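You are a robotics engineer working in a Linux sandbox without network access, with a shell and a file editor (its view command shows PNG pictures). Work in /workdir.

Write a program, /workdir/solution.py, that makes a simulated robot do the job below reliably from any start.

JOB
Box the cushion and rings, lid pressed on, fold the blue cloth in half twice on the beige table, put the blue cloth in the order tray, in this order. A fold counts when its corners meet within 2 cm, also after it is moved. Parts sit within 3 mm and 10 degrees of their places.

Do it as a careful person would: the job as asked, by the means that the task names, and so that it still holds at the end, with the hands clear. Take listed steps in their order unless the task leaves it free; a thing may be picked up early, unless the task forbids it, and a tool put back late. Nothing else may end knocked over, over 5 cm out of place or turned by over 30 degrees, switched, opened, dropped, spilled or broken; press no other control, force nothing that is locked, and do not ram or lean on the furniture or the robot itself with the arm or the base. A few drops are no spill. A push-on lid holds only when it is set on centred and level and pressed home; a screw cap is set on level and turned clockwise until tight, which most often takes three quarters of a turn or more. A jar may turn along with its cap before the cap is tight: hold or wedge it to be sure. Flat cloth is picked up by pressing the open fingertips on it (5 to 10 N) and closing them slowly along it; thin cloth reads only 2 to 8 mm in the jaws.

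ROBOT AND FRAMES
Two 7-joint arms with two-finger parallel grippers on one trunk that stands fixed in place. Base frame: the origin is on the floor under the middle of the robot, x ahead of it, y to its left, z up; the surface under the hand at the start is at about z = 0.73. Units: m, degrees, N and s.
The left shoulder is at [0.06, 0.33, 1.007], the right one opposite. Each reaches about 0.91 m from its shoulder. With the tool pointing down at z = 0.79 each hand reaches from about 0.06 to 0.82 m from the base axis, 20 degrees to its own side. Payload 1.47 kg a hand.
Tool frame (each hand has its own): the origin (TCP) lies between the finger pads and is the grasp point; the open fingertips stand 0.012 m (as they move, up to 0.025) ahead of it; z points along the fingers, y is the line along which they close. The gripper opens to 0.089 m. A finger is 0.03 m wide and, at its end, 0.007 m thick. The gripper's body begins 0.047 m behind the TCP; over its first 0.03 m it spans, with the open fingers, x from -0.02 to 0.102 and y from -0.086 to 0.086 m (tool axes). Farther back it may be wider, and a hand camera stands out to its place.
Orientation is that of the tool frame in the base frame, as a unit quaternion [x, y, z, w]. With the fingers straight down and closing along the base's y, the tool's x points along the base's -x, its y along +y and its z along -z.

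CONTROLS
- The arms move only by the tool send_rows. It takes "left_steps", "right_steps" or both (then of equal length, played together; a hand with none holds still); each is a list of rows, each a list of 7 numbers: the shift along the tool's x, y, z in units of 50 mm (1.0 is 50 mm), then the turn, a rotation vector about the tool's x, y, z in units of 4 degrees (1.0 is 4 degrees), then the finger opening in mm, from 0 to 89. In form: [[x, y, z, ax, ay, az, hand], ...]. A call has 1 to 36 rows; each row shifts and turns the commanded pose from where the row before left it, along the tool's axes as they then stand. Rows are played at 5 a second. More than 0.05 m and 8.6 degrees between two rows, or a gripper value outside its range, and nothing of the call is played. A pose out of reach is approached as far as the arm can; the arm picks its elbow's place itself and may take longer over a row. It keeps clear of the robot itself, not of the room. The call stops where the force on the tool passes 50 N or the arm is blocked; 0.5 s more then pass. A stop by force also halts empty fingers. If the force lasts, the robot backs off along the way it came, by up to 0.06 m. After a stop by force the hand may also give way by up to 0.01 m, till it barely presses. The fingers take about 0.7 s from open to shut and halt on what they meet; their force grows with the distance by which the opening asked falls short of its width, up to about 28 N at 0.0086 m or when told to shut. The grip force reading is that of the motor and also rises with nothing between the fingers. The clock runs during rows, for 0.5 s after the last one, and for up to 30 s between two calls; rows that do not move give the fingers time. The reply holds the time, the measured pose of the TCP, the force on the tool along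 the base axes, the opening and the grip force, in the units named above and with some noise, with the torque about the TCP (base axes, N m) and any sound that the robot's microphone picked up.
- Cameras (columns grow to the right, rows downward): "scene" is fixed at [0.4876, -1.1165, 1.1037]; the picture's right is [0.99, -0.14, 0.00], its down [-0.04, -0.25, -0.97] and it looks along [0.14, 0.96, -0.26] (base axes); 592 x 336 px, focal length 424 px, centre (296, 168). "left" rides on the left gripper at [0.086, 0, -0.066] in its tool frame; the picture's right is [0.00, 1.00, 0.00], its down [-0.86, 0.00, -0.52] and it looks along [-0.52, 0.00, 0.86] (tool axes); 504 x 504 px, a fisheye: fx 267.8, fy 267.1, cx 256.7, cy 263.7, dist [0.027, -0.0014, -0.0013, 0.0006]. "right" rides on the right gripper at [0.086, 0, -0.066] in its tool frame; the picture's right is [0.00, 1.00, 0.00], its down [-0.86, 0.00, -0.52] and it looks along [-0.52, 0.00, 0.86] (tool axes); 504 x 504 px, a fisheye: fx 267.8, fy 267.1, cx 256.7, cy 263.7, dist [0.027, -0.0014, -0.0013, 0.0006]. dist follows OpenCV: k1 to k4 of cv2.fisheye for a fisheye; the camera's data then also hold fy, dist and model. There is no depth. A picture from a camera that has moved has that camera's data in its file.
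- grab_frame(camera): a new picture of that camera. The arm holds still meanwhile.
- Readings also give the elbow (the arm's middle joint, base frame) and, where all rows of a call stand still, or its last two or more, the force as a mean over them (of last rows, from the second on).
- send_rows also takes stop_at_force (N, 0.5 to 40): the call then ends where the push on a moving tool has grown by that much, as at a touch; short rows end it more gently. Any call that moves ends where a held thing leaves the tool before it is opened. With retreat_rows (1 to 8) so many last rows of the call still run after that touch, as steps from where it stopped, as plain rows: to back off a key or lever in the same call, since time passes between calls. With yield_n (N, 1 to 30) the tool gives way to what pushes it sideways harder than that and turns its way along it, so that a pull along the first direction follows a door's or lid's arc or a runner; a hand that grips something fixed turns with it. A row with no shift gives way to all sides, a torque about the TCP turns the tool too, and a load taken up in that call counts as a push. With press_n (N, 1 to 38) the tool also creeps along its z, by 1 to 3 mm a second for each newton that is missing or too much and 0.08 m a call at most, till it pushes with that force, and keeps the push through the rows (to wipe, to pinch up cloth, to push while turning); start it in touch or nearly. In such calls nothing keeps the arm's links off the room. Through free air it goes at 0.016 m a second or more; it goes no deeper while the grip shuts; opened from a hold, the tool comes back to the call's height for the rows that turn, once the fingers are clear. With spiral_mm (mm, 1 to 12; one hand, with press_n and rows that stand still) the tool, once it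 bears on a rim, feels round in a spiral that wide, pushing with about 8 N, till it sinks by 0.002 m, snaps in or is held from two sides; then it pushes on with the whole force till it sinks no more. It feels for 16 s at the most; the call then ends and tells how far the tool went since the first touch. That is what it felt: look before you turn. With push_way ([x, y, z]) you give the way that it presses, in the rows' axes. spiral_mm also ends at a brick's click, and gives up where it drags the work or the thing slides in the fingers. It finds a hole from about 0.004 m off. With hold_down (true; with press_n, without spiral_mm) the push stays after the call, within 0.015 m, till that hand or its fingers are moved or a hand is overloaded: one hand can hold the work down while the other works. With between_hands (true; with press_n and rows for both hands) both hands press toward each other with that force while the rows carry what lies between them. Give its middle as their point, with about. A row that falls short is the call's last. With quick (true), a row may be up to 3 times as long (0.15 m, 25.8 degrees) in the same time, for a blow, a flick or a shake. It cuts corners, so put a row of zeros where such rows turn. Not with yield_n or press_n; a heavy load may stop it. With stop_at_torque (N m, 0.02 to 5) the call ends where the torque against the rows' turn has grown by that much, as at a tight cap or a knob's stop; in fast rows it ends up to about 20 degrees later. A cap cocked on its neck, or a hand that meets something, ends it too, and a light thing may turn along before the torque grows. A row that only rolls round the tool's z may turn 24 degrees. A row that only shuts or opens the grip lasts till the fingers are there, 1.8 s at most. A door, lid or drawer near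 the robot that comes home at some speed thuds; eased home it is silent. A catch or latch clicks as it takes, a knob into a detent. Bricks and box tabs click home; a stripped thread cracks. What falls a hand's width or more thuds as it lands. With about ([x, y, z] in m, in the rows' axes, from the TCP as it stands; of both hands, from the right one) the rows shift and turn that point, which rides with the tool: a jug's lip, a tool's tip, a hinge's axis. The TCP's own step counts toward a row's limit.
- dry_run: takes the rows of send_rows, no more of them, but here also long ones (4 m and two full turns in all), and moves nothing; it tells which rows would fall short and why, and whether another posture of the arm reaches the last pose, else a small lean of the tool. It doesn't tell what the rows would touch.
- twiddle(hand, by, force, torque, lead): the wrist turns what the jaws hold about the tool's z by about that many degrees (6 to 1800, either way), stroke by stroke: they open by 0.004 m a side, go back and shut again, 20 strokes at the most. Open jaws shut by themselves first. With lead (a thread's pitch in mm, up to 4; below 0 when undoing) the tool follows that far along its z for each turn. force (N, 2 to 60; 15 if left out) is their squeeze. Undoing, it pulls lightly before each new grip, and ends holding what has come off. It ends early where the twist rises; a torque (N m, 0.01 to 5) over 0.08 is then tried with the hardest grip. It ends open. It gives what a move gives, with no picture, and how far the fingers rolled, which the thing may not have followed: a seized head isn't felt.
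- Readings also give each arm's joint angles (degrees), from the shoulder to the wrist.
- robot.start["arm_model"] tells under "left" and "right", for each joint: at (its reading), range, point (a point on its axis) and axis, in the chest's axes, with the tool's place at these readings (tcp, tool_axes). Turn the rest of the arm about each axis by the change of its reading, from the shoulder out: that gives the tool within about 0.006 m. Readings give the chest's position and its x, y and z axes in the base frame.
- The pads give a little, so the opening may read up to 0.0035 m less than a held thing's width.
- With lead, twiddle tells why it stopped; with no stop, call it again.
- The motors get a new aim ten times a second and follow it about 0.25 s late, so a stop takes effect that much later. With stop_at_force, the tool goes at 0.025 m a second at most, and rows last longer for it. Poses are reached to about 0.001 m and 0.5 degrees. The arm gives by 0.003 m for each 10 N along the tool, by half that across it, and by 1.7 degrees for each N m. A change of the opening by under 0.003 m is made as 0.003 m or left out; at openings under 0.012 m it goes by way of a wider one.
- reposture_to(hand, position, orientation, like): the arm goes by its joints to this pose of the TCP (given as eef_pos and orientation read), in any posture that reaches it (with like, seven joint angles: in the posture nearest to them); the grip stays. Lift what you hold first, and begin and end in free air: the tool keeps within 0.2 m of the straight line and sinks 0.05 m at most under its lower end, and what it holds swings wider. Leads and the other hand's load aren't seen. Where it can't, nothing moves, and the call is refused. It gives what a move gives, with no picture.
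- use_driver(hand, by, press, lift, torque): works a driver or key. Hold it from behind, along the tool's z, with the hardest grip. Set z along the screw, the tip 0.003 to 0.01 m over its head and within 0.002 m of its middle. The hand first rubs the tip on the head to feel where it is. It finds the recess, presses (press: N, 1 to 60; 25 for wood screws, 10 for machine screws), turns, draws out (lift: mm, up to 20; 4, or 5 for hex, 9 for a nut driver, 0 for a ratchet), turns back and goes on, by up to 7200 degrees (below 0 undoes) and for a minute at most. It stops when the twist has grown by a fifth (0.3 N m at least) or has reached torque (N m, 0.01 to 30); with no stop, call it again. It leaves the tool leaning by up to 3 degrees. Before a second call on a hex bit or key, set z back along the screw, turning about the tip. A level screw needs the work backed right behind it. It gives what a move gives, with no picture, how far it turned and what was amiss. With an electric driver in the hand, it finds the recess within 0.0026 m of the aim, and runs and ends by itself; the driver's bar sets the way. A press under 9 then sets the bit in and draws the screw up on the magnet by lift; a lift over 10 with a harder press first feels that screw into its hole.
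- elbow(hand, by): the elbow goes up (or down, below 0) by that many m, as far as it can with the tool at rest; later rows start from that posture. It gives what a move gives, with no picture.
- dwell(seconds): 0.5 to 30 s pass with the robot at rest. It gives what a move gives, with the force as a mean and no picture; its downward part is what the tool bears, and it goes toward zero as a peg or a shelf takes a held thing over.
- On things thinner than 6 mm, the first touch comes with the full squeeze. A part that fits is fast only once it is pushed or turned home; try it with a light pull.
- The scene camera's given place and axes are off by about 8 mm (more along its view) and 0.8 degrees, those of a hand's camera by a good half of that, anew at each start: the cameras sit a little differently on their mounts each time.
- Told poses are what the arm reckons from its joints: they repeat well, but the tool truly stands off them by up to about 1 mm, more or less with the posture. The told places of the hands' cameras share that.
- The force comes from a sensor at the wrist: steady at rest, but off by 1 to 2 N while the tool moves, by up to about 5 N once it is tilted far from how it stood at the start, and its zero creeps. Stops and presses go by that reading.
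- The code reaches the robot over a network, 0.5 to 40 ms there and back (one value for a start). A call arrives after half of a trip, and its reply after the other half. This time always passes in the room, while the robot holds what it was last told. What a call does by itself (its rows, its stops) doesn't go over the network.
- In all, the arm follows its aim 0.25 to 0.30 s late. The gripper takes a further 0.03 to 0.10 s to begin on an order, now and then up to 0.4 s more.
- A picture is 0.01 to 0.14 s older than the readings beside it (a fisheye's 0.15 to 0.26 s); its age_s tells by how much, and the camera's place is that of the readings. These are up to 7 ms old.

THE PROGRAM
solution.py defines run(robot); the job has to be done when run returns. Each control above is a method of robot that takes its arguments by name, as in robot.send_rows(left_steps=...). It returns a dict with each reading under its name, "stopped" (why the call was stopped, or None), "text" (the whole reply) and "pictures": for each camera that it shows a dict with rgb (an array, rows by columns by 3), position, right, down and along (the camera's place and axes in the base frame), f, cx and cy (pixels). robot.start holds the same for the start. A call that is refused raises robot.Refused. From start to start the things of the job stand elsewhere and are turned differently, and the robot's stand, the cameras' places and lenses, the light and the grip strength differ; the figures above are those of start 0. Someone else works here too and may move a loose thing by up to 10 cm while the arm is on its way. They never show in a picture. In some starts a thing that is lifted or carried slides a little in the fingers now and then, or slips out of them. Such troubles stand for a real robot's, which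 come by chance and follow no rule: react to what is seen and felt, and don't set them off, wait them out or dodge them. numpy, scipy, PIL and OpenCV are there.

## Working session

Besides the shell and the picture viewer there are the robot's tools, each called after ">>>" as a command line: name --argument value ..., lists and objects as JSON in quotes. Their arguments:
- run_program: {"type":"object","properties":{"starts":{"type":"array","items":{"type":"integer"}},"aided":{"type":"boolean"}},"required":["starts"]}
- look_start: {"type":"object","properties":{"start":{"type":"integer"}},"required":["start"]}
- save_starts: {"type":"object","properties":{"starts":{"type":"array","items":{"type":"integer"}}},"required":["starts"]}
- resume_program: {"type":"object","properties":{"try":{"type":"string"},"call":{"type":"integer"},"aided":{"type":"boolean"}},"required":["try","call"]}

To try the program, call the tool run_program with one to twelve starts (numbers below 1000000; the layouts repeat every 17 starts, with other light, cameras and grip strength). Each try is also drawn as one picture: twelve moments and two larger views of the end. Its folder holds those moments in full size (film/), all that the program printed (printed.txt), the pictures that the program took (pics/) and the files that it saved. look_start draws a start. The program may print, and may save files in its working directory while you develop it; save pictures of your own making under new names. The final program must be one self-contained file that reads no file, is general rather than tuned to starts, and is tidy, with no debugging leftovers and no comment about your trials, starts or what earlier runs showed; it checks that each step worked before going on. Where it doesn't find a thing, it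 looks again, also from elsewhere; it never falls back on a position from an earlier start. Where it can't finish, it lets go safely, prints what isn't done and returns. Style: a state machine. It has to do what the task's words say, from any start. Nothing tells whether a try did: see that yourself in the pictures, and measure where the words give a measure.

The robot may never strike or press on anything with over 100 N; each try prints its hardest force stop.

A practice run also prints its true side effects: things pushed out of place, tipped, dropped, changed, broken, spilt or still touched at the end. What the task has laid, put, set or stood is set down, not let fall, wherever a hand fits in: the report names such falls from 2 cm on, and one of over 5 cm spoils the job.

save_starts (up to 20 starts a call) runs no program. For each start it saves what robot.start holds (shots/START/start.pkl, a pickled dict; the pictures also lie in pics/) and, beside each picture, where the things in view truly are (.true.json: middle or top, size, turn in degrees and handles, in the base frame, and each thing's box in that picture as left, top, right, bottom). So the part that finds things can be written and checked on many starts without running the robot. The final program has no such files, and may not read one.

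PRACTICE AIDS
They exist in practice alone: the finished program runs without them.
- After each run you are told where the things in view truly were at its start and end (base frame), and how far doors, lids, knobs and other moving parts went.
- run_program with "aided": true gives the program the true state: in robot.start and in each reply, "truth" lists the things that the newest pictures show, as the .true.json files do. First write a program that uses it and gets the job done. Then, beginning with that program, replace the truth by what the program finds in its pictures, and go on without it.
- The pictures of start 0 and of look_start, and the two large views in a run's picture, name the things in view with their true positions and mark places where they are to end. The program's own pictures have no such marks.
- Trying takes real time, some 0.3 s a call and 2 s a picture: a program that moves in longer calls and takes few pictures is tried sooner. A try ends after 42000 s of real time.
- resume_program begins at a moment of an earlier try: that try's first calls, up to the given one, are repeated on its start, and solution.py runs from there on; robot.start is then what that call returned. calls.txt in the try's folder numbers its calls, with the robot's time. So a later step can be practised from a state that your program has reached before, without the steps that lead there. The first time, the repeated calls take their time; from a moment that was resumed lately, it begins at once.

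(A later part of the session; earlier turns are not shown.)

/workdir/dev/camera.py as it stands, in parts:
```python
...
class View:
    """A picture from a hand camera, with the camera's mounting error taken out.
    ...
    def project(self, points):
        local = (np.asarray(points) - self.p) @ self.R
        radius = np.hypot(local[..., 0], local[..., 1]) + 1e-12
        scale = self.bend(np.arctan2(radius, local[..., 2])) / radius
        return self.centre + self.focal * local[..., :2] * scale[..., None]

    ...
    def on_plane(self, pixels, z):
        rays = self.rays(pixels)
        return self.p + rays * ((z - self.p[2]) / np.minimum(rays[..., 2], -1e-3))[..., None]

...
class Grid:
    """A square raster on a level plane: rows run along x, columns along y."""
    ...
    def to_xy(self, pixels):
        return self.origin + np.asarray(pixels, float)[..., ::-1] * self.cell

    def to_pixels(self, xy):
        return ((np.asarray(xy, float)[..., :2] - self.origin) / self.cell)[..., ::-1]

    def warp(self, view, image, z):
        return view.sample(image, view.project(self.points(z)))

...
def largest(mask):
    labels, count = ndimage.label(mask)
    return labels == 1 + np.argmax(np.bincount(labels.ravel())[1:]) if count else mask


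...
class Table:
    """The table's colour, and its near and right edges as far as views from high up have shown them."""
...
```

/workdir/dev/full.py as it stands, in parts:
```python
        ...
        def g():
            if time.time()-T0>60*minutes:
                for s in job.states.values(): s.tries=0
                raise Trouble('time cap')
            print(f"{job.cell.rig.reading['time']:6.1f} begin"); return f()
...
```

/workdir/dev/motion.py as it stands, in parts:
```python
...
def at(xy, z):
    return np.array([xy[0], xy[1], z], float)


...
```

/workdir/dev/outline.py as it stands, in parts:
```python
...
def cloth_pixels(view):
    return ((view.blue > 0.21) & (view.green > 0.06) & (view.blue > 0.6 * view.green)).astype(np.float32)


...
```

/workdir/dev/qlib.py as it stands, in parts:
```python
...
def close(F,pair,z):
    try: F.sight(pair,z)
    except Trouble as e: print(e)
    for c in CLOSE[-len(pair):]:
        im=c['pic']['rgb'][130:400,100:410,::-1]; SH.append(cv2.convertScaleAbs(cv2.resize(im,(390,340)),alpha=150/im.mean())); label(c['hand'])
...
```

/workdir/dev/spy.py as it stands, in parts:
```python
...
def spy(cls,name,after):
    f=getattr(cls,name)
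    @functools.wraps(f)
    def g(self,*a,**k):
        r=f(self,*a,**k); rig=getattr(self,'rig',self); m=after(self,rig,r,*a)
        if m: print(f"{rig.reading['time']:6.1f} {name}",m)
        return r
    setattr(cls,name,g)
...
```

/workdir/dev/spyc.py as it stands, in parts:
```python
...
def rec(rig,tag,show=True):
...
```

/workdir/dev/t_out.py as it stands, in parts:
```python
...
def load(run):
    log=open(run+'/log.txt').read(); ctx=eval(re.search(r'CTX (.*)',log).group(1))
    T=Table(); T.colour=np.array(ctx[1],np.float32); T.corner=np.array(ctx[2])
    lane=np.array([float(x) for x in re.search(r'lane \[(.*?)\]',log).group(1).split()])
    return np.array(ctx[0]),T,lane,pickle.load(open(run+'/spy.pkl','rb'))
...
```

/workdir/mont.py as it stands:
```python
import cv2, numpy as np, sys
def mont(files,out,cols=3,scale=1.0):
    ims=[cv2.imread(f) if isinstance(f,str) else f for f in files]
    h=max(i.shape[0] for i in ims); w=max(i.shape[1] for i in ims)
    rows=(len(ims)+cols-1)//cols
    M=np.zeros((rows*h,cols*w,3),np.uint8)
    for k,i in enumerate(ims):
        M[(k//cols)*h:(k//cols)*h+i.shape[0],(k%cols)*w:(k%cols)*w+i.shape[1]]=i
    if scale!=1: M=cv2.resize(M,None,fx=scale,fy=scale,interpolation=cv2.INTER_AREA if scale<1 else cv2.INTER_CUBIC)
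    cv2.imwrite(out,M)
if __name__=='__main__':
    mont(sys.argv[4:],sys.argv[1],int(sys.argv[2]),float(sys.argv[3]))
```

```bash
cd /workdir && sed -n 428,441p runs/097_start58/calls.txt; python3 sum.py 097 900; cat dev/spyc.py | head -150
```

```text
428 740.1 s grab_frame
429 741.0 s send_rows
430 742.0 s send_rows
431 745.3 s send_rows
432 745.3 s grab_frame
433 745.5 s grab_frame
434 747.9 s send_rows
435 748.8 s send_rows
436 751.2 s send_rows
437 752.3 s send_rows
438 757.7 s send_rows
439 758.6 s send_rows
440 759.9 s send_rows
441 763.3 s send_rows
58 .28 D o .37 o .29/23 o .30/18 .32/17 D !the cloth is not between the finge! .34 D o .46 o .32 o .30 .32 D o .43 o .61/12 1.03/12 T 1.07/10 | F1 [-18,5,4 5,-4,-2] .55/7 R !stopped in row 2 (left hand): the ! .55/5 | F2 w4.4 [-4,-9,2 -7,13,16 -19,-2,13 XY 22 3D 26] .28/6 | DL !stopped in row 2 (left hand): the ! .28/5 | DL !stopped in row 2 (left hand): the ! .29/6 | DL !stopped in row 2 (left hand): the ! .28/7 | DL !stopped in row 2 (left hand): the ! .28/5 | DL !stopped in row 2 (left hand): the ! .28/5 | DL !stopped in row 2 (left hand): the ! !time cap! not done: the step 'size up' a 
59 .30 D o .41/22 o .69/6 !the cloth is not between the finge! o .70/6 !the cloth is not between the finge! o .71/5 !the cloth is not between the finge! o .71/6 !the cloth is not between the finge! o .72/5 !the cloth is not between the finge! o .73/5 !stopped in row 3 (right hand): the! o .77/9 U 1.06/8 T 1.08/10 | F1 [-1,11,7 11,6,3] .55/10 R !stopped in row 2 (left hand): the ! .56/10 | F2 w3.2 [-4,12,1 301,-11,17 308,-9,-2 XY 313 3D 313] !the lower layer is not between the! .55/8 | F2 w3.2 [-3,12,2 304,-16,18 308,-15,-1 XY 312 3D 312] !the lower layer is not between the! .55/7 | F2 w8.0 [-5,1,0 -15,5,2 -10,8,14 XY 16 3D 19] .29/7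 | DL w4.3 [-164,-120,4 -182,-117,6 -178,-115,13 XY 216 3D 216] {-164,-120,4 -182,-117,6 -178,-115,13 XY 216 3D 216} !the cloth does not lie folded in t! .34/26 D o .20/21 o !time cap! not done: the step 'open' and  
60 .30 D o .37 o .61/24 o .60/22 .62/22 D o .36 o .37 o .66 .70/28 D o .43 o .62/20 o .56/28 .59/25 D o .46 o .71 o .69 .71/25 D o .45/26 o .67/24 o .48/22 .50 D o !time cap! not done: the step 'open' and  
61 .28 D o .49 o .61 o .39 .42 D o .41 o .65/13 .83/16 U 1.02/7 s 1.04/5 | F1 [0,3,12 17,-2,14] .54/8 R !stopped in row 2 (left hand): the ! .53/9 | F2 w8.4 !stopped in row 3 (left hand): the ! .52/12 D o .60 o .53/13 .85/22 U 1.03/11 | F1 [-2,2,5 16,2,13] .54/9 R !stopped in row 2 (left hand): the ! .53/9 | F2 w8.8 !stopped in row 3 (left hand): the ! .52/15 D o .40 o !time cap! not done: the step 'open' and  
62 .31 D o .44 o .67/19 .79/28 U !the cloth is not between the finge! .82/20 U 1.05/7 | F1 [12,-1,8 13,-3,13] .54/7 R !stopped in row 2 (left hand): the ! .55/7 | F2 w3.4 [5,11,13 316,16,2 302,-7,-2 XY 316 3D 316] !the lower layer is not between the! .56/7 | F2 w9.5 [11,19,17 -19,44,12 155,125,-1 XY 199 3D 199] .30/14 D o .25/22 !a hand cannot reach its place! o .25/22 .27/22 D o .37 o .25 .30/29 D o .28/22 o .23 o !time cap! not done: the step 'open' and  
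63 the cushion is not square between the  stopped in row 4 (right hand): the hel the ring cannot be stood up the ring cannot be stood up .35 D !the cloth is not between the finge! .34 D o .43 o .42/29 o .83 .83 U 1.07/10 T 1.00/7 s 1.00/10 T 1.01/5 s 1.02/10 T .99/13 s .99/9 T .96/8 s .96/9 T .98/10 s .99/9 T .95/7 U .92/8 U .90/8 U .91/6 U !the cloth is not between the finge! !time cap! not done: the step 'size up' a 
64 .33 D o .33 o .36/25 o .30 .33 D o .38 !the cloth is not between the finge! o .39 o .40 .82/19 U 1.04/8 | F1 [-7,6,9 6,-1,1] .55/6 R .54/6 | F2 w4.0 [-9,7,-2 -6,1,8 3,4,20 XY 12 3D 25] .29/5 | DL !stopped in row 2 (left hand): the ! .28/5 | DL !stopped in row 2 (left hand): the ! .28/5 | DL !stopped in row 2 (left hand): the ! .28/6 | DL !stopped in row 2 (left hand): the ! .28/3 | DL !stopped in row 2 (left hand): the ! .28/5 | DL !stopped in row 2 (left hand): the ! .28/5 | DL !stopped in row 2 (left hand): the ! .28/4 | DL !stopped in row 2 (left hand): the ! .28/5 not done: the step 'deliver' a 
65 stopped in row 12 (right hand): the he .33 D o .50 o .68/13 1.06/6 T 1.08/6 | F1 [1,-4,1 13,0,10] .55/6 R .55/4 | F2 w4.5 [1,5,2 -12,7,8 1,3,17 XY 14 3D 17] .29/7 | DL !stopped in row 2 (left hand): the ! .29/8 | DL w7.5 [-32,17,-2 -64,35,0 -68,28,5 XY 73 3D 73] {-32,17,-2 -64,35,0 -68,28,5 XY 73 3D 73} done 
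66 .28 D o .52 o .63/27 !the cloth is not between the finge! o .64/28 .68/25 D o .42 o .71/26 1.04/26 T 1.04/8 s 1.04/9 T 1.07/6 | F1 [10,-4,4 2,3,0] .54/7 R !stopped in row 2 (left hand): the ! .54/6 | F2 w7.6 [3,-2,0 8,4,16 -3,6,12 XY 11 3D 18] .29/4 | DL w5.2 [5,5,0 9,-1,8 -1,6,10 XY 12 3D 12] {5,5,0 9,-1,8 -1,6,10 XY 12 3D 12} done 
67 .28 D o .37 o .48 1.04/6 T 1.07/24 s 1.07/27 T 1.09/5 | F1 [0,5,2 2,1,1] .56/5 R !stopped in row 2 (left hand): the ! .55/4 | F2 w3.5 [-2,3,1 -12,2,3 -8,0,15 XY 12 3D 17] .29/3 | DL !stopped in row 2 (left hand): the ! .29/4 | DL !stopped in row 2 (left hand): the ! .29/5 | DL !stopped in row 2 (left hand): the ! .28/6 | DL !stopped in row 2 (left hand): the ! .28/3 | DL !stopped in row 2 (left hand): the ! .29/4 | DL !stopped in row 2 (left hand): the ! .28/6 | DL w4.1 [-182,-111,-7 -191,-119,-7 -186,-123,1 XY 225 3D 225] {-182,-111,-7 -191,-119,-7 -186,-123,1 XY 225 3D 225} !the cloth does not lie folded in t! .36/24 D o .24/18 !a hand cannot reach its place! o .24/18 .27/18 D o .27/10 o !time cap! not done: the step 'open' and  
68 .22/29 D !the cloth is not between the finge! .21/27 D o .28 o .55/21 o .73/27 .76 D o .46 o .67/16 1.04/8 T 1.06/12 | F1 [4,-3,14 68,-1,5] .51/6 R .50/8 | F2 w6.3 [14,70,2 -28,18,4 -6,1,14 XY 72 3D 73] .28/9 D o .25/20 !a hand cannot reach its place! o .25/20 .28/18 D o .34 o .66/18 o .48/23 !time cap! not done: the step 'size up' a 
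69 stopped in row 8 (right hand): the hel .32 D o .34 o .66/22 .95 T 1.08/9 | F1 [5,6,14 18,10,0] .56/8 R !stopped in row 2 (left hand): the ! .55/9 | F2 w8.3 [10,-17,0 117,16,11 9,-13,1 XY 118 3D 119] .29/10 | DL w4.5 [11,-16,0 118,11,8 11,-22,0 XY 119 3D 119] {11,-16,0 118,11,8 11,-22,0 XY 119 3D 119} done 
TOP={'n':0,'im':None}; SH=[]; LAST={'state':'','ey':0,'order':None}
mm=lambda v:(np.asarray(v)*1000).round().astype(int).tolist()
def cloth_of(r):
    t=thing(r,'blue cloth'); return t[0] if t else None
def truth(rig):
    if not rig.robot.start.get('truth'): return None
    fr=rig.robot.grab_frame(camera='scene'); TOP['scene']=fr['pictures']['scene']['rgb']; t=cloth_of(fr); return np.array(t['own_corners']) if t else None
def tpx(q): return (int((q[1]-TOP['c'][1])*1000+260),int((q[0]-TOP['c'][0])*1000+240))
def tsave(): cv2.imwrite(f"top{TOP['n']:02d}.png",TOP['im'])
def _obs(s,rig,o,*a):
    _,cam,pic=SPY['pics'][-1][:3]
    v=View(pic,s.cell.mounts[cam],s.cell.table)
    TOP['c']=c=s.lane+(0.16,0) if cam=='right' else s.cell.tray.middle; g=Grid(c,0.26,0.001)
    im=g.warp(v,v.rgb,0.732)[20:500,:,::-1].copy(); TOP['im']=im; TOP['n']+=1
    if not o.found: tsave(); return 'not found'
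    t=cloth_of(rig.frame); m=f'top{TOP["n"]} cover {o.cover:.2f}'; Q=Quad(o)
    if t:
        C=np.array(t['own_corners'])
        for i,q in enumerate(C): cv2.circle(im,tpx(q),2,(0,0,255),-1); cv2.putText(im,str(i),(tpx(q)[0]+4,tpx(q)[1]),0,0.6,(0,255,255),2)
        if Q.flaw<0.03: m+=f" true {mm(np.linalg.norm(C-np.roll(C,1,0),axis=1))}"
    if Q.flaw<0.03: m+=f" quad {mm(Q.sides)} flaw {Q.flaw*1000:.0f}"
    cv2.putText(im,f"{TOP['n']} f{s.folds}",(5,20),0,0.8,(0,255,255),2); tsave()
    return m
spy(Folding,'observe',_obs)
REC=[]
def rec(rig,tag,show=True):
    st=LAST['state']
    if st not in ('first_fold','second_fold','deliver'): return
    C=truth(rig)
    if C is None: return
    if tag=='before' or 'pairs' not in LAST:
        LAST['C0']=C; o=np.argsort(C[:,0])
        if st=='first_fold': LAST['pairs']=list(zip(sorted(o[:2],key=lambda i:C[i,1]),sorted(o[2:],key=lambda i:C[i,1])))
        elif st=='deliver' and not LAST.get('order'): LAST['order']=list(np.argsort(C[:,2]))
        elif st=='second_fold':
            r=sorted(o[:2],key=lambda i:C[i,2]); LAST['order']=[r[0],r[1]]+sorted(o[2:],key=lambda i:(i-r[0])%2)
        if st!='first_fold': LAST['pairs']=[(LAST['order'][0],k) for k in LAST['order'][1:]]
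    P=LAST['pairs']; Rz=turn_z(135 if tag in('before','pinched') else 450-LAST.get('yaw',315)) if st=='deliver' else np.eye(3)
    m=' '.join(','.join(map(str,mm(Rz@(C[b]-C[a])))) for a,b in P)
    if st!='deliver': m+=' slid '+' '.join(','.join(map(str,mm((C-LAST['C0'])[a,:2]))) for a in sorted({a for a,b in P}))
    if st!='first_fold' and (tag in('ironed','let_go') or st=='deliver'): m+=f" XY {mm(max(np.linalg.norm((a-b)[:2]) for a in C for b in C))} 3D {mm(max(np.linalg.norm(a-b) for a in C for b in C))}"
    REC.append(dict(t=rig.reading['time'],state=st,tag=tag,C=C,pairs=P,tips={h:rig.pose(h).p+0.025*rig.pose(h).R[:,2] for h in SHOULDER}))
    if show: print(f"{rig.reading['time']:6.1f}   {st[:6]} {tag:8} {m}")
def _state(n):
    f=getattr(Folding,n)
    def g(self):
        LAST['state']=n; LAST['ey']=0
        try: return f(self)
        finally:
            LAST['state']=''
            if LAST['ey']>self.cell.tray.middle[1]+0.08: print(f"   elbow y up to {LAST['ey']:.3f}")
    setattr(Folding,n,g)
for _n in ('size_up','draw_out','open_out','turn_out','smooth','turn_over','first_fold','turn_strip','second_fold','deliver'):
    if hasattr(Folding,_n): _state(_n)
_snd=Rig.send
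def snd(self,rows,**o):
    r=_snd(self,rows,**o); LAST['ey']=max(LAST['ey'],self.reading['left_elbow'][1]); return r
Rig.send=snd
_pinch=Folding.pinch
def pinch(self,places,yaws,*a,**k):
    for h,xy in places.items():
        d=direction(yaws[h]+90)*0.02; cv2.line(TOP['im'],tpx(xy-d),tpx(xy+d),(0,255,0),2); cv2.putText(TOP['im'],h[0],tpx(xy+0.012),0,0.6,(0,255,0),2)
    tsave(); rec(self.rig,'before',LAST['state']=='deliver')
    try:
        _pinch(self,places,yaws,*a,**k); rec(self.rig,'pinched',LAST['state']!='first_fold')
    finally: print(f"{self.rig.reading['time']:6.1f} pinch",*[f"{h[0]} {self.rig.width(h)*1000:.1f}mm {self.rig.squeeze(h):.0f}N" for h in places])
Folding.pinch=pinch
_iron=Folding.iron
def iron(self,*a,**k):
    _iron(self,*a,**k); rec(self.rig,'ironed')
Folding.iron=iron
_pat=Folding.pat
def pat(self,*a,**k):
    _pat(self,*a,**k); rec(self.rig,'ironed')
Folding.pat=pat
_sl=Folding.slide
def sl(self,start,yaw,turn,goal):
    def rel(a):
        C=truth(self.rig)
        if C is None: return ''
        P=sorted(((i,j) for i in range(4) for j in range(4) if i!=j and C[i,2]<=C[j,2] and np.linalg.norm(C[i]-C[j])<0.06),key=min)
        return ' '.join(f'{i}{j}:'+','.join(map(str,mm(turn_z(a)@(C[j]-C[i])))) for i,j in P)
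    a=rel(turn); _sl(self,start,yaw,turn,goal); print('       slide',a[:50],'->',rel(0)[:50])
Folding.slide=sl
_lo=Folding.lift_off
def lo(self,*a,**k):
    rec(self.rig,'stroked',LAST.get('verbose')); _lo(self,*a,**k)
Folding.lift_off=lo
_dr=Folding.drop
def dr(self,*a):
    LAST['yaw']=self.rig.pose('left').yaw; rec(self.rig,'landed',False); _dr(self,*a); rec(self.rig,'dropped')
Folding.drop=dr
_lg=Folding.let_go
def lg(self,*a,**k):
    rec(self.rig,'laid'); _lg(self,*a,**k); rec(self.rig,'let_go')
Folding.let_go=lg
_cc=close_corner; CLOSE=[]
def close_corner(view,guess,outward,z):
    r=_cc(view,guess,outward,z); t,h,pic,T,_=SPY['pics'][-1]; c=cloth_of({'truth':T}); C=np.array(c['own_corners']) if c else None
    CLOSE.append(dict(t=t,hand=h,pic=pic,C=C,guess=guess,outward=outward,z=z,r=r,p=view.p,R=view.R,state=LAST['state']))
    if LAST.get('quiet'): return r
    if r is None: print(f'{t:6.1f} sight {h} none')
    elif C is not None: print(f'{t:6.1f} sight {h}',*[','.join(map(str,mm(r-q[:2]))) for q in C[np.argsort(C[:,2])] if np.linalg.norm(r-q[:2])<0.04])
    return r
_cal=Folding.calibrate
def cal(self,*a):
    LAST['quiet']=True
    try: _cal(self,*a); m=self.cell.mounts['left']; print('left mount',(m[:3]*1000).round(1),np.degrees(m[3:]).round(2))
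    finally: LAST['quiet']=False
Folding.calibrate=cal
def _lane(s,rig,r,*a):
    cell=s.cell; t=[x for x in thing(rig.frame,'order tray')]; T=cell.tray
    print('CTX',repr((cell.mounts['right'].tolist(),cell.table.colour.tolist(),cell.table.corner.tolist(),(cell.board.middle.tolist(),*(2*cell.board.half).tolist(),cell.board.yaw))))
    SPY['picsA']=SPY['pics']; SPY['pics']=SPY['pics'][-1:]
    return f"lane {s.lane.round(3)} tray {T.middle.round(3)} {T.half.round(3)} {T.yaw%90:.1f}"+(f" true {t[0].get('top',t[0].get('centre'))} {t[0]['yaw']%90}" if t else '')
spy(Folding,'find_lane',_lane)
_insp=Folding.inspect
def insp(self):
    try:
        LAST['state']='deliver'; rec(self.rig,'final'); LAST['state']=''
        return _insp(self)
    finally: print(f"{self.rig.reading['time']:6.1f} inspect",_obs(self,self.rig,self.outline),f"in tray {self.cell.tray.distance(self.outline.rim).max():.3f}" if self.outline.found else '')
Folding.inspect=insp
def finish():
    print('END',round(time.time()-T0)); pickle.dump(SPY['pics'],open('spy.pkl','wb')); pickle.dump(REC,open('rec.pkl','wb')); pickle.dump(CLOSE,open('close.pkl','wb')); pickle.dump(SPY.get('picsA',[]),open('spya.pkl','wb')); sys.stdout=sys.__stdout__
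```

```bash
cd /workdir && cat dev/outline.py; cat close.py; sed -n 1,200p dev/camera.py | grep -n "def \|class "
```

```text
# --------------------------------------------------------------------------
# The cloth's outline
# --------------------------------------------------------------------------

CLOTH_SIDE = 0.30


def cloth_pixels(view):
    return ((view.blue > 0.21) & (view.green > 0.06) & (view.blue > 0.6 * view.green)).astype(np.float32)


class Leg:
    """The straight stretch of an outline that begins at a vertex."""

    def __init__(self, rim):
        away = np.maximum.accumulate(np.linalg.norm(rim - rim[0], axis=1))
        self.length = 0.05
        for _ in range(4):
            points = rim[(away > 0.008) & (away < max(self.length - 0.008, 0.025))]
            self.origin = points.mean(0)
            self.way = np.linalg.svd(points - self.origin, full_matrices=False)[2][0]
            self.way *= np.sign(self.way @ (self.origin - rim[0]))
            off = np.abs((rim - self.origin) @ [-self.way[1], self.way[0]])
            self.length = away[np.argmax((off > 0.006) & (away > 0.015))]


class Corner:
    """A vertex of the outline, with the straight legs on both its sides."""

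    def __init__(self, rim, index):
        rim = np.roll(rim, -index, 0)
        self.p = rim[0]
        self.legs = first, second = Leg(rim), Leg(np.roll(rim[::-1], 1, 0))
        self.inward = unit(first.way + second.way)
        self.angle = (heading(second.way) - heading(first.way)) % 360
        self.sharp = False
        if 55 < self.angle < 125:
            share = np.linalg.solve(np.stack([first.way, -second.way], 1), second.origin - first.origin)[0]
            meet = first.origin + share * first.way
            away = np.linalg.norm(rim - meet, axis=1)
            self.sharp = away.min() < np.interp(min(first.length, second.length), [0.06, 0.14], [0.009, 0.02])
            if self.sharp:
                self.p = meet if away.min() < 0.009 else rim[np.argmin(away)]

    @property
    def clean(self):
        """Whether it looks like one of the cloth's own corners, lying flat."""
        return self.sharp and abs(self.angle - 90) < 13 and min(leg.length for leg in self.legs) > 0.05


class Outline:
    """The cloth as seen from above. Its rim and its corners run anticlockwise."""

    def __init__(self, view, around):
        grid, z = Grid(around, 0.4, 0.001), TABLE_Z + 0.002
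        mask = (grid.warp(view, cloth_pixels(view), z) > 0.5) & (view.table.depth(grid.points(z)) > -0.015)
        mask = ndimage.binary_fill_holes(largest(ndimage.binary_opening(mask, iterations=2)))
        self.cover = mask.sum() * grid.cell ** 2 / CLOTH_SIDE ** 2
        self.found = self.cover > 0.06
        if not self.found:
            return
        contour = max(cv2.findContours(mask.astype(np.uint8), cv2.RETR_EXTERNAL, cv2.CHAIN_APPROX_NONE)[0], key=len)
        self.rim = grid.to_xy(contour[:, 0])
        self.inside = grid.to_xy(np.argwhere(mask)[::3, ::-1])
        self.centre = self.inside.mean(0)
        vertices = grid.to_xy(cv2.approxPolyDP(contour, 0.004 / grid.cell, True)[:, 0])
        corners = [Corner(self.rim, np.argmin(np.linalg.norm(self.rim - p, axis=1))) for p in vertices]
        self.corners = [corner for corner in corners if corner.angle < 150]

    def inward(self, point, radius=0.045):
        near = self.inside[np.linalg.norm(self.inside - point, axis=1) < radius]
        return unit((near.mean(0) if len(near) else self.centre) - point)

    def farthest(self, point):
        return self.rim[np.argmax(np.linalg.norm(self.rim - point, axis=1))]

    def hems(self):
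        """Pairs of clean corners with a straight side of the cloth's length between them."""
        clean = [corner for corner in self.corners if corner.clean]
        return [(a, b) for a in clean for b in clean
                if abs(np.linalg.norm(b.p - a.p) - CLOTH_SIDE) < 0.035 and a.legs[0].way @ unit(b.p - a.p) > 0.98
                and b.legs[1].way @ unit(a.p - b.p) > 0.98]


class Quad:
    """Four straight sides fitted to an outline, anticlockwise from the near right corner.

    Its flaw is the greatest distance between it and the outline.
    """

    def __init__(self, outline):
        rim = outline.rim
        yaw = nearest_angle(long_side(rim)[3], 0, 90)
        marks = [np.argmax(rim @ direction(yaw + turn)) for turn in (225, 315, 45, 135)]
        normals, offsets = [], []
        for k in range(4):
            side = np.roll(rim, -marks[k], 0)[:max(8, (marks[(k + 1) % 4] - marks[k]) % len(rim))]
            side = side[len(side) // 12:len(side) - len(side) // 12]
            normals.append(np.linalg.svd(side - side.mean(0), full_matrices=False)[2][1])
            offsets.append(normals[-1] @ side.mean(0))
        self.corners = np.array([np.linalg.lstsq([normals[k - 1], normals[k]], [offsets[k - 1], offsets[k]],
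                                                 rcond=None)[0] for k in range(4)])
        ends = np.roll(self.corners, -1, 0)
        self.middles, self.sides = (self.corners + ends) / 2, np.linalg.norm(ends - self.corners, axis=1)
        apart = np.linalg.norm(np.linspace(self.corners, ends, 120).reshape(-1, 1, 2) - rim[::2], axis=2)
        self.flaw = max(apart.min(0).max(), apart.min(1).max())

    def corner(self, k):
        """A corner and its outward heading."""
        return self.corners[k], heading(sum(unit(self.corners[k] - self.corners[(k + step) % 4]) for step in (1, 3)))

    def measures(self, length, width, within, flaw=0.015):
        """Whether it is a rectangle of this size, length along x and width along y."""
        return self.flaw < flaw and np.abs(self.sides - (length, width, length, width)).max() < within


def close_corner(view, guess, outward, z):
    """Where two edges of the cloth meet near a guess, in a view from close by; None if they do not show."""
    cell, axes = 0.0005, np.array([direction(outward - 45), direction(outward + 45)])
    steps = np.arange(-0.09, 0.05, cell)
    points = guess + steps[:, None, None] * axes[0] + steps[None, :, None] * axes[1]
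    mask = view.sample(cloth_pixels(view), view.project(np.insert(points, 2, z, axis=2))) > 0.5
    mask = largest(ndimage.binary_opening(mask, iterations=2))
    cells = np.argwhere(mask)
    tip = cells[np.argmax(cells.sum(1))] if len(cells) else np.zeros(2, int)
    if tip.min() < 0.04 / cell or tip.max() > len(steps) - 4:
        return None
    slopes, offsets = [], []
    for image, end in ((mask, tip[1]), (mask.T, tip[0])):
        along = np.arange(max(0, end - round(0.055 / cell)), end - round(0.008 / cell))
        edge = len(steps) - 0.5 - np.argmax(image[::-1, along], axis=0)
        slope = theilslopes(edge, along)[0]
        offset = np.median(edge - slope * along)
        if abs(slope) > 0.4 or np.median(np.abs(edge - slope * along - offset)) > 0.002 / cell:
            return None
        slopes.append(slope)
        offsets.append(offset)
    return guess + (steps[0] + cell * np.linalg.solve([[1, -slopes[0]], [-slopes[1], 1]], offsets)) @ axes


def mount_from_point(views, sightings, z):
    """The mounting error that makes a camera's sightings of one point agree."""
    pixels = [view.project(at(xy, z)) for view, xy in zip(views, sightings)]
    doubt = spread(4, 4, 4, 0.5, 0.5, 0.5)

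    def misses(trial):
        for view in views:
            view.remount(trial * doubt)
        places = np.array([view.on_plane(pixel, z)[:2] for view, pixel in zip(views, pixels)])
        return np.concatenate([(places - places.mean(0)).ravel() / 0.0007, trial])

    return least_squares(misses, np.zeros(6)).x * doubt
import sys,glob,pickle,numpy as np,cv2
sys.path.insert(0,'/workdir')
exec(open('/workdir/dev/motion.py').read()); exec(open('/workdir/dev/camera.py').read())
from mont import mont
def items(pat):
    for r in sorted(glob.glob(f'/workdir/runs/{pat}*/close.pkl')):
        for e in pickle.load(open(r,'rb')):
            e['run']=r.split('/')[-2]; e['view']=View(e['pic'],np.array(e['mount']) if e['hand']=='right' else np.zeros(6),Table()); yield e
if __name__=='__main__':
    L=[]
    for e in items(sys.argv[1]):
        if not any(e['tag'].startswith(t) for t in sys.argv[2].split(',')): continue
        v=e['view']; im=v.rgb[...,::-1].copy()
        if e['C'] is not None:
            for q in v.project(np.array(e['C'])): cv2.circle(im,(int(round(q[0])),int(round(q[1]))),1,(0,0,255),-1)
        cv2.putText(im,e['tag'],(5,20),0,0.6,(0,255,255),2); L.append(im)
    mont(L,'v/a.png',int(sys.argv[3]),float(sys.argv[4]))
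7:class View:
15:    def __init__(self, picture, mount, table, colour=None):
34:    def table_colour(self):
39:    def remount(self, mount):
43:    def bend(self, angle):
47:    def project(self, points):
53:    def rays(self, pixels):
62:    def on_plane(self, pixels, z):
66:    def sample(self, image, pixels):
71:class Grid:
74:    def __init__(self, centre, half, cell):
79:    def points(self, z):
83:    def to_xy(self, pixels):
86:    def to_pixels(self, xy):
89:    def warp(self, view, image, z):
92:    def shown(self, view, z):
96:def flatten(eye, points, z):
101:def blobs(mask):
106:def largest(mask):
111:def bare_table(view, grid):
118:class Table:
121:    def __init__(self):
125:    def extend(self, view):
139:    def depth(self, xy):
144:def on_table(view, grid, z):
```

```bash
cd /workdir && sed -n 1,70p dev/camera.py; cat mont.py; cat > cv.py <<'EOF'
# usage: cv.py PATTERN states cols scale [mark]
import sys,glob,pickle,numpy as np,cv2
exec(open('/workdir/dev/motion.py').read()); exec(open('/workdir/dev/camera.py').read())
from mont import mont
def items(pat,states=None):
    for r in sorted(glob.glob(f'/workdir/runs/{pat}*/close.pkl')):
        for e in pickle.load(open(r,'rb')):
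            if states and e['state'] not in states: continue
            e['run']=r.split('/')[-2]; v=View(e['pic'],np.zeros(6),Table()); v.p,v.R=e['p'],e['R']; e['view']=v; yield e
if __name__=='__main__':
    L=[]
    for e in items(sys.argv[1],sys.argv[2].split(',')):
        v=e['view']; im=v.rgb[...,::-1].copy()
        c=v.project(at(e['guess'],e['z'])); x,y=int(c[0]),int(c[1])
        if e['C'] is not None:
            for q in v.project(np.array(e['C'])): cv2.circle(im,(int(round(q[0])),int(round(q[1]))),1,(0,0,255),-1)
        x=np.clip(x,90,414);y=np.clip(y,70,394)
        im=cv2.resize(im[y-70:y+110,x-90:x+90],None,fx=2,fy=2,interpolation=cv2.INTER_CUBIC)
        cv2.putText(im,e['run'][-2:]+e['hand'][0]+' %d'%e['t'],(5,20),0,0.6,(0,255,255),2); L.append(im)
    print(len(L)); mont(L[:int(sys.argv[5]) if len(sys.argv)>5 else 99],'v/a.png',int(sys.argv[3]),float(sys.argv[4]))
EOF
python3 cv.py 097 square,tray 5 0.8 20
```

```text
# --------------------------------------------------------------------------
# Cameras and colours
# --------------------------------------------------------------------------

class View:
    """A picture from a hand camera, with the camera's mounting error taken out.

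    The error is a shift (m) and a rotation vector, both in the camera's axes.
    Colours are taken against the table's: level is the log of the brightness,
    green that of green over red, and blue that of blue over green.
    """

    def __init__(self, picture, mount, table, colour=None):
        self.table = table
        self.rgb = np.ascontiguousarray(picture["rgb"])
        self.told_p = np.array(picture["position"], float)
        u, _, vt = np.linalg.svd(np.stack([picture[k] for k in ("right", "down", "along")], 1))
        self.told_R = u @ vt
        self.focal = np.array([picture["f"], picture.get("fy", picture["f"])], float)
        self.centre = np.array([picture["cx"], picture["cy"]], float)
        self.dist = np.array(picture["dist"], float)
        self.remount(mount)
        self.white = self.table_colour()
        if colour is not None:
            self.white = colour * self.white[1] / colour[1]
        self.colour = self.rgb.astype(np.float32) / self.white
        logs = np.log(cv2.GaussianBlur(self.colour, (0, 0), 0.8) + 0.025)
        self.level = logs[..., 1]
        self.green = logs[..., 1] - logs[..., 0]
        self.blue = logs[..., 2] - logs[..., 1]

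    def table_colour(self):
        """The bare table's colour: that of the brighter part of what lies under the camera."""
        pixels = Grid(self.p, 0.2, 0.004).warp(self, self.rgb, TABLE_Z).reshape(-1, 3).astype(np.float32)
        return np.median(pixels[pixels.sum(1) >= np.percentile(pixels.sum(1), 70)], axis=0) + 1

    def remount(self, mount):
        self.p = self.told_p + self.told_R @ mount[:3]
        self.R = self.told_R @ rotation(mount[3:])

    def bend(self, angle):
        k, square = self.dist, angle * angle
        return angle * (1 + square * (k[0] + square * (k[1] + square * (k[2] + square * k[3]))))

    def project(self, points):
        local = (np.asarray(points) - self.p) @ self.R
        radius = np.hypot(local[..., 0], local[..., 1]) + 1e-12
        scale = self.bend(np.arctan2(radius, local[..., 2])) / radius
        return self.centre + self.focal * local[..., :2] * scale[..., None]

    def rays(self, pixels):
        flat = (np.asarray(pixels, float) - self.centre) / self.focal
        radius = np.linalg.norm(flat, axis=-1) + 1e-12
        angle = radius.copy()
        for _ in range(6):
            angle += radius - self.bend(angle)
        local = np.concatenate([flat * (np.sin(angle) / radius)[..., None], np.cos(angle)[..., None]], -1)
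        return local @ self.R.T

    def on_plane(self, pixels, z):
        rays = self.rays(pixels)
        return self.p + rays * ((z - self.p[2]) / np.minimum(rays[..., 2], -1e-3))[..., None]

    def sample(self, image, pixels):
        pixels = np.asarray(pixels, np.float32)
        return cv2.remap(image, pixels[..., 0], pixels[..., 1], cv2.INTER_LINEAR)


import cv2, numpy as np, sys
def mont(files,out,cols=3,scale=1.0):
    ims=[cv2.imread(f) if isinstance(f,str) else f for f in files]
    h=max(i.shape[0] for i in ims); w=max(i.shape[1] for i in ims)
    rows=(len(ims)+cols-1)//cols
    M=np.zeros((rows*h,cols*w,3),np.uint8)
    for k,i in enumerate(ims):
        M[(k//cols)*h:(k//cols)*h+i.shape[0],(k%cols)*w:(k%cols)*w+i.shape[1]]=i
    if scale!=1: M=cv2.resize(M,None,fx=scale,fy=scale,interpolation=cv2.INTER_AREA if scale<1 else cv2.INTER_CUBIC)
    cv2.imwrite(out,M)
if __name__=='__main__':
    mont(sys.argv[4:],sys.argv[1],int(sys.argv[2]),float(sys.argv[3]))
32
```

View /workdir/v/a.png

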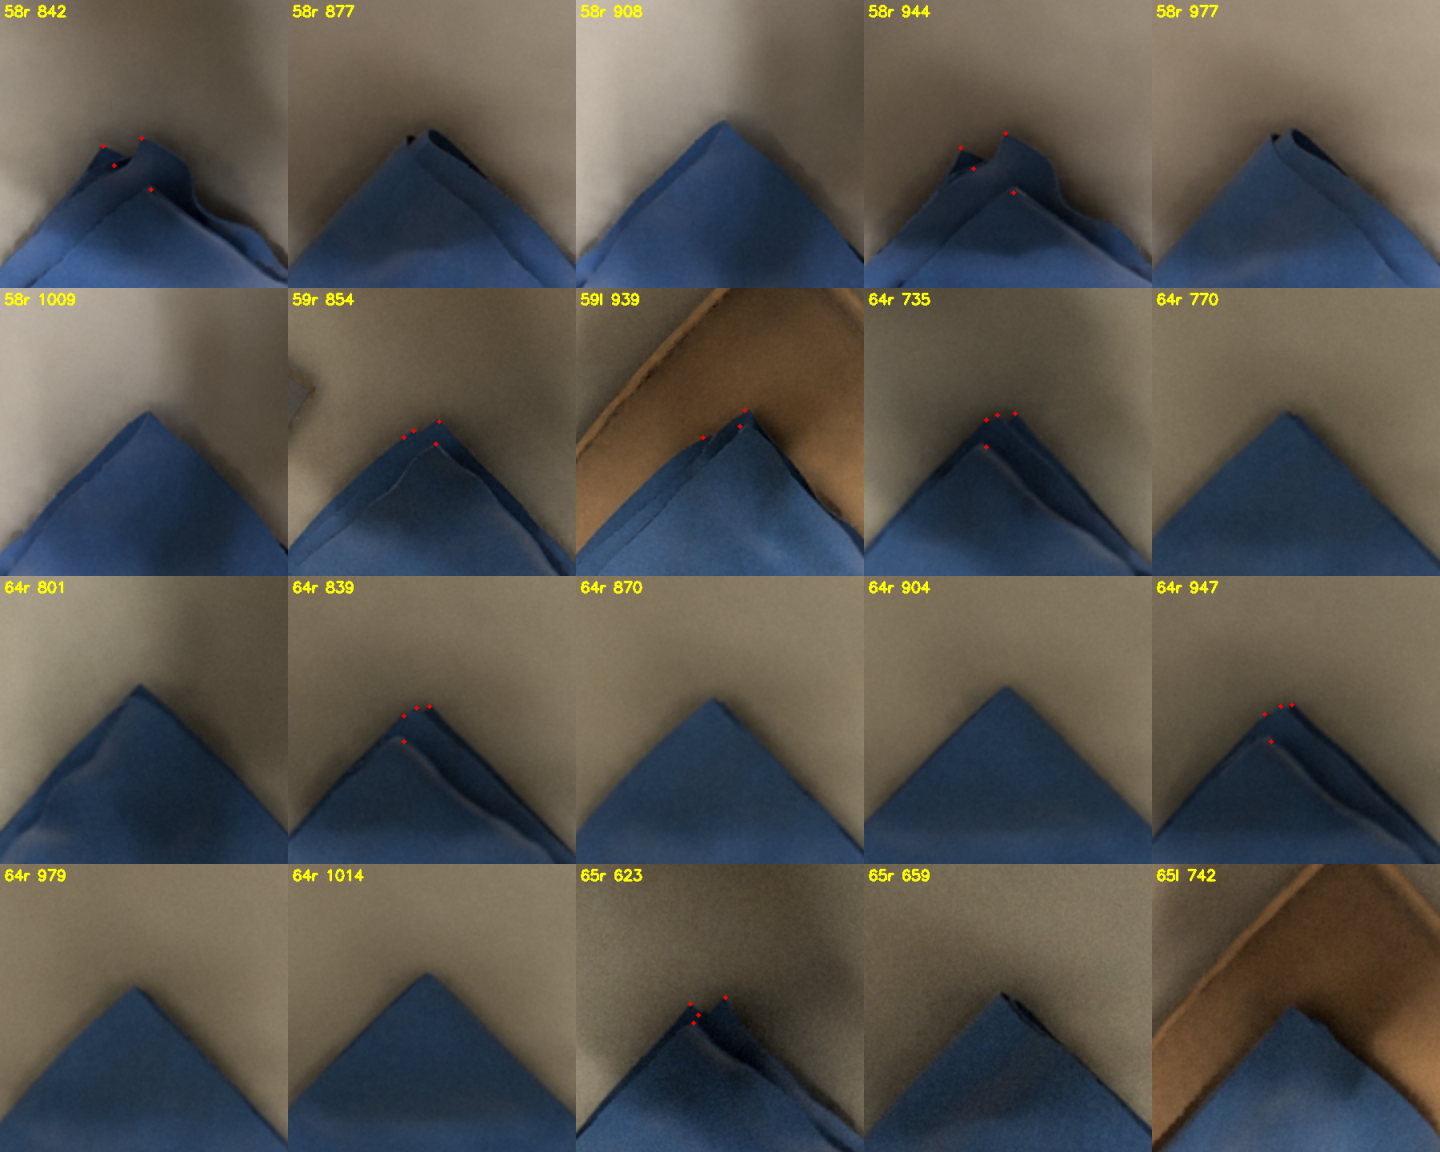

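```bash
cd /workdir && cat > enh.py <<'EOF'
import sys,glob,pickle,numpy as np,cv2,re
for f in ('motion','camera','parts','outline'): exec(open(f'/workdir/dev/{f}.py').read())
from mont import mont
def tops(pat):
    for r in sorted(glob.glob(f'/workdir/runs/{pat}*/spy.pkl')):
        for p in pickle.load(open(r,'rb')):
            t,cam,pic,T=p[:4]
            c=[x for x in (T or []) if 'blue cloth' in x['name']]
            if not c or pic['position'][2]<0.98 or cam=='scene': continue
            C=np.array(c[0]['own_corners']); v=View(pic,np.zeros(6),Table())
            yield r.split('/')[-2],t,cam,v,C
if __name__=='__main__':
    L=[]
    for run,t,cam,v,C in tops(sys.argv[1]):
        m=cloth_pixels(v); g=Grid(v.p[:2],0.4,0.001); M=g.warp(v,m,0.735)>0.5; M=largest(M)
        cov=M.sum()/90000
        if not float(sys.argv[2])<cov<float(sys.argv[3]): continue
        D=sorted(np.linalg.norm(a-b) for i,a in enumerate(C) for b in C[:i])
        if D[1]>0.08: continue
        ctr=g.to_xy(np.argwhere(M)[:,::-1]).mean(0); g=Grid(ctr,float(sys.argv[4]),0.001)
        im=np.log(g.warp(v,v.colour.sum(2),0.736)+0.05); M=g.warp(v,m,0.736)>0.5
        hp=cv2.GaussianBlur(im,(0,0),0.7)-cv2.GaussianBlur(im*M,(0,0),4)/(cv2.GaussianBlur(M*1.0,(0,0),4)+1e-6)
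        o=np.clip(128+hp*700,0,255).astype(np.uint8); o[~M]=255; o=cv2.cvtColor(o,cv2.COLOR_GRAY2BGR)
        for q in C:
            xy=v.on_plane(v.project(q),0.736)[:2]; cv2.circle(o,tuple(int(round(x)) for x in g.to_pixels(xy)),2,(0,0,255),-1)
        cv2.putText(o,run[-2:]+' %d'%t,(5,15),0,0.5,(255,0,0),1); L.append(o)
    print(len(L)); mont(L[::int(sys.argv[7])][:20],'v/a.png',int(sys.argv[5]),float(sys.argv[6]))
EOF
python3 enh.py 097 0.48 0.6 0.18 5 0.85 2
```

```text
27
```

View /workdir/v/a.png

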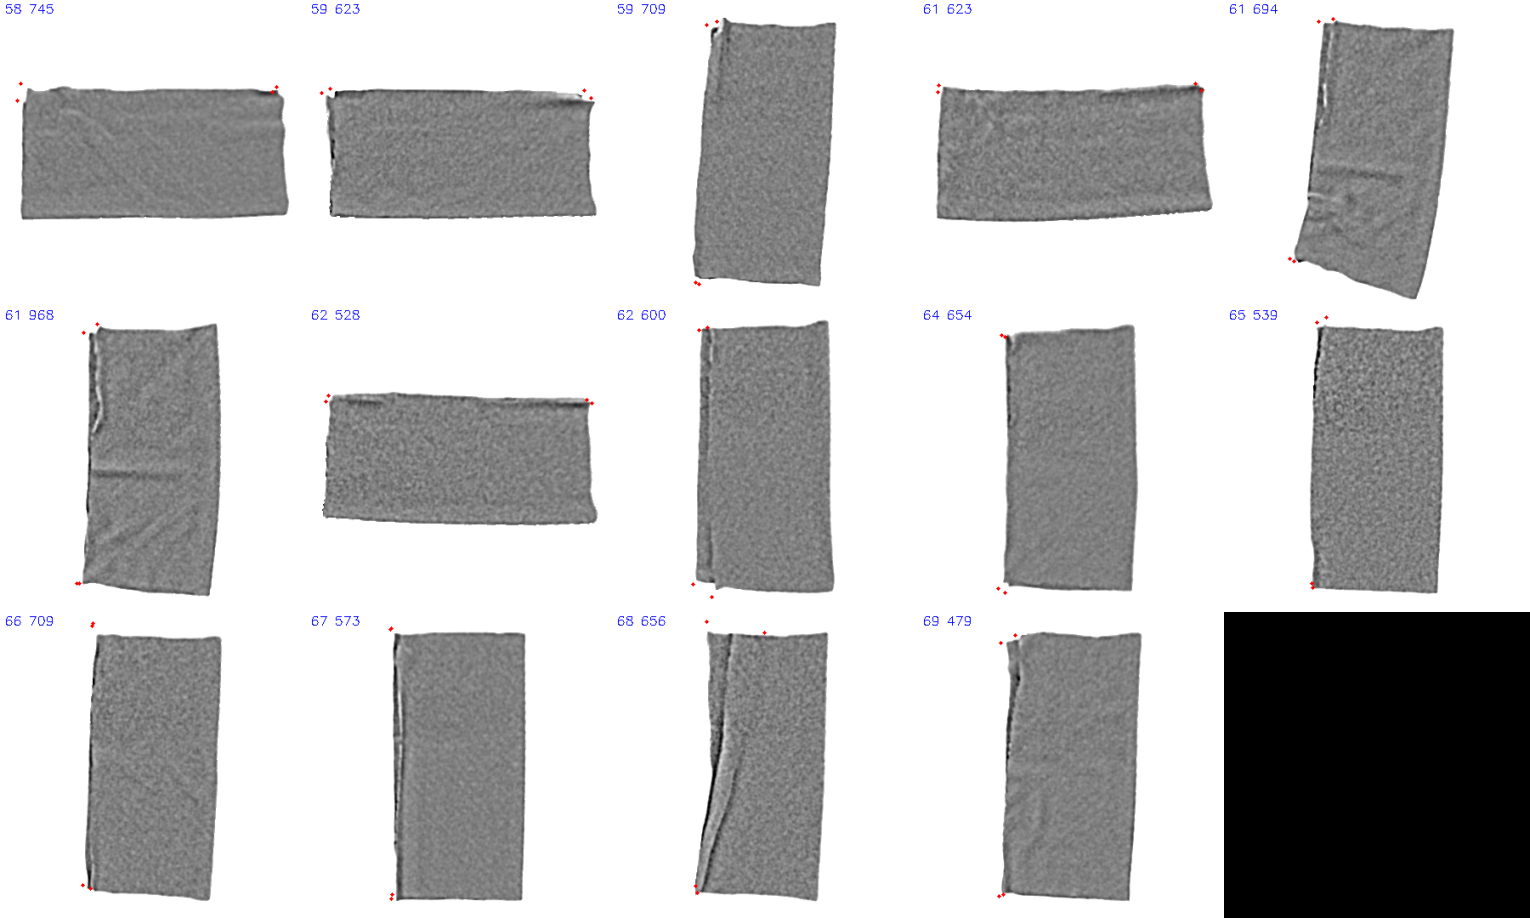

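```bash
cd /workdir; cat > f1.py <<'EOF'
import sys,glob,pickle,numpy as np
mm=lambda v:','.join('%d'%round(x*1000) for x in v)
for r in sorted(glob.glob(f'runs/{sys.argv[1]}*/rec.pkl')):
    R=[e for e in pickle.load(open(r,'rb')) if e['state']=='first_fold']
    groups=[]
    for e in R:
        if e['tag']=='before': groups.append([])
        groups[-1].append(e)
    for g in groups:
        for k,h in enumerate(('right','left')):
            out=[]
            for e in g:
                a,b=e['pairs'][k]; C=e['C']; T=e['tips'][h]
                if e['tag']=='before': out.append(f"z0 {mm([C[a,2]-.73,C[b,2]-.73])} L {mm([np.linalg.norm(C[a]-C[b])])}")
                elif e['tag']=='pinched': out.append('pin '+mm(C[b]-T))
                elif e['tag']=='landed': out.append('land '+mm(C[b]-T)+' end-tip '+mm((C[a]-T)[:2]))
                elif e['tag']=='dropped': out.append('drop '+mm(C[b]-C[a]))
                elif e['tag']=='ironed': out.append('ir '+mm(C[b]-C[a]))
            print(r.split('/')[1][-2:],h[0],' | '.join(out))
EOF
python3 f1.py 097
```

```text
58 r z0 1,11 L 306 | pin 2,-17,20 | land -4,-17,20 end-tip -35,-25 | drop -1,0,11 | ir -8,2,2 | ir -14,2,3 | ir -18,5,4
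58 l z0 10,10 L 299 | pin 3,13,13 | land -1,13,14 end-tip -32,24 | drop 11,-11,1 | ir 7,-9,-1 | ir 5,-3,-1 | ir 5,-4,-2
59 r z0 16,1 L 306 | pin 4,-25,1 | land 1,-25,4 end-tip -25,-32 | drop 15,7,8 | ir 3,9,9 | ir -4,9,10 | ir -1,11,7
59 l z0 6,17 L 302 | pin 1,25,15 | land -3,25,15 end-tip -39,16 | drop 13,8,3 | ir 12,8,1 | ir 11,6,3 | ir 11,6,3
61 r z0 3,1 L 307 | pin -1,-22,-1 | land 0,-23,0 end-tip -30,-32 | drop 5,5,15 | ir 4,5,15 | ir 1,3,13 | ir 0,3,12
61 l z0 5,1 L 304 | pin 4,26,8 | land 1,26,7 end-tip -35,28 | drop 25,-2,14 | ir 20,-3,15 | ir 16,-2,14 | ir 17,-2,14
61 r z0 6,4 L 303 | pin 1,-23,26 | land -10,-22,26 end-tip -29,-35 | drop -3,0,5 | ir -2,2,6 | ir -2,2,6 | ir -2,2,5
61 l z0 7,1 L 294 | pin 0,27,2 | land 0,27,0 end-tip -30,26 | drop 25,1,13 | ir 23,1,14 | ir 15,2,14 | ir 16,2,13
62 r z0 1,2 L 288 | pin -3,-21,21 | land -4,-25,19 end-tip -28,-31 | drop 2,1,17 | ir 9,1,13 | ir 10,1,12 | ir 12,-1,8
62 l z0 3,8 L 309 | pin 3,26,5 | land 2,26,6 end-tip -33,30 | drop 18,-2,15 | ir 15,-3,14 | ir 13,-3,13 | ir 13,-3,13
64 r z0 7,2 L 298 | pin 5,-27,7 | land 4,-25,10 end-tip -27,-34 | drop -4,7,12 | ir -5,6,12 | ir -7,6,9 | ir -7,6,9
64 l z0 5,20 L 308 | pin 12,15,21 | land 1,17,23 end-tip -40,29 | drop 10,-12,9 | ir 5,-14,7 | ir 5,-6,3 | ir 6,-1,1
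65 r z0 13,1 L 307 | pin 5,-27,0 | land 3,-29,2 end-tip -27,-26 | drop 4,-4,4 | ir 2,-3,2 | ir 1,-4,2 | ir 1,-4,1
65 l z0 5,2 L 311 | pin 5,26,1 | land 4,27,2 end-tip -33,28 | drop 17,0,11 | ir 16,0,11 | ir 13,0,10 | ir 13,0,10
66 r z0 15,3 L 302 | pin -1,-28,6 | land -2,-28,5 end-tip -28,-22 | drop 11,-5,3 | ir 10,-5,3 | ir 8,-5,5 | ir 10,-4,4
66 l z0 12,2 L 308 | pin 10,23,9 | land 5,21,14 end-tip -29,25 | drop 2,3,1 | ir 2,4,-3 | ir 2,3,-2 | ir 2,3,0
67 r z0 14,1 L 303 | pin 5,-29,4 | land 3,-29,4 end-tip -24,-33 | drop 4,4,2 | ir 1,5,2 | ir 0,5,1 | ir 0,5,2
67 l z0 26,7 L 300 | pin -1,25,6 | land -3,25,6 end-tip -19,12 | drop 2,-1,0 | ir 2,0,1 | ir 1,0,2 | ir 2,1,1
68 r z0 13,1 L 296 | pin 3,-28,2 | land 2,-28,3 end-tip -19,-25 | drop 37,3,-6 | ir 13,-1,5 | ir 3,-3,14 | ir 4,-3,14
68 l z0 8,14 L 301 | pin 2,21,28 | land -5,23,24 end-tip -45,26 | drop 88,-2,6 | ir 89,-7,6 | ir 71,-1,3 | ir 68,-1,5
69 r z0 8,2 L 311 | pin 0,-25,2 | land -1,-25,3 end-tip -30,-28 | drop 9,6,14 | ir 8,5,14 | ir 4,6,13 | ir 5,6,14
69 l z0 1,21 L 300 | pin 3,13,26 | land -5,14,26 end-tip -44,22 | drop 18,5,1 | ir 18,5,0 | ir 17,9,0 | ir 18,10,0
```

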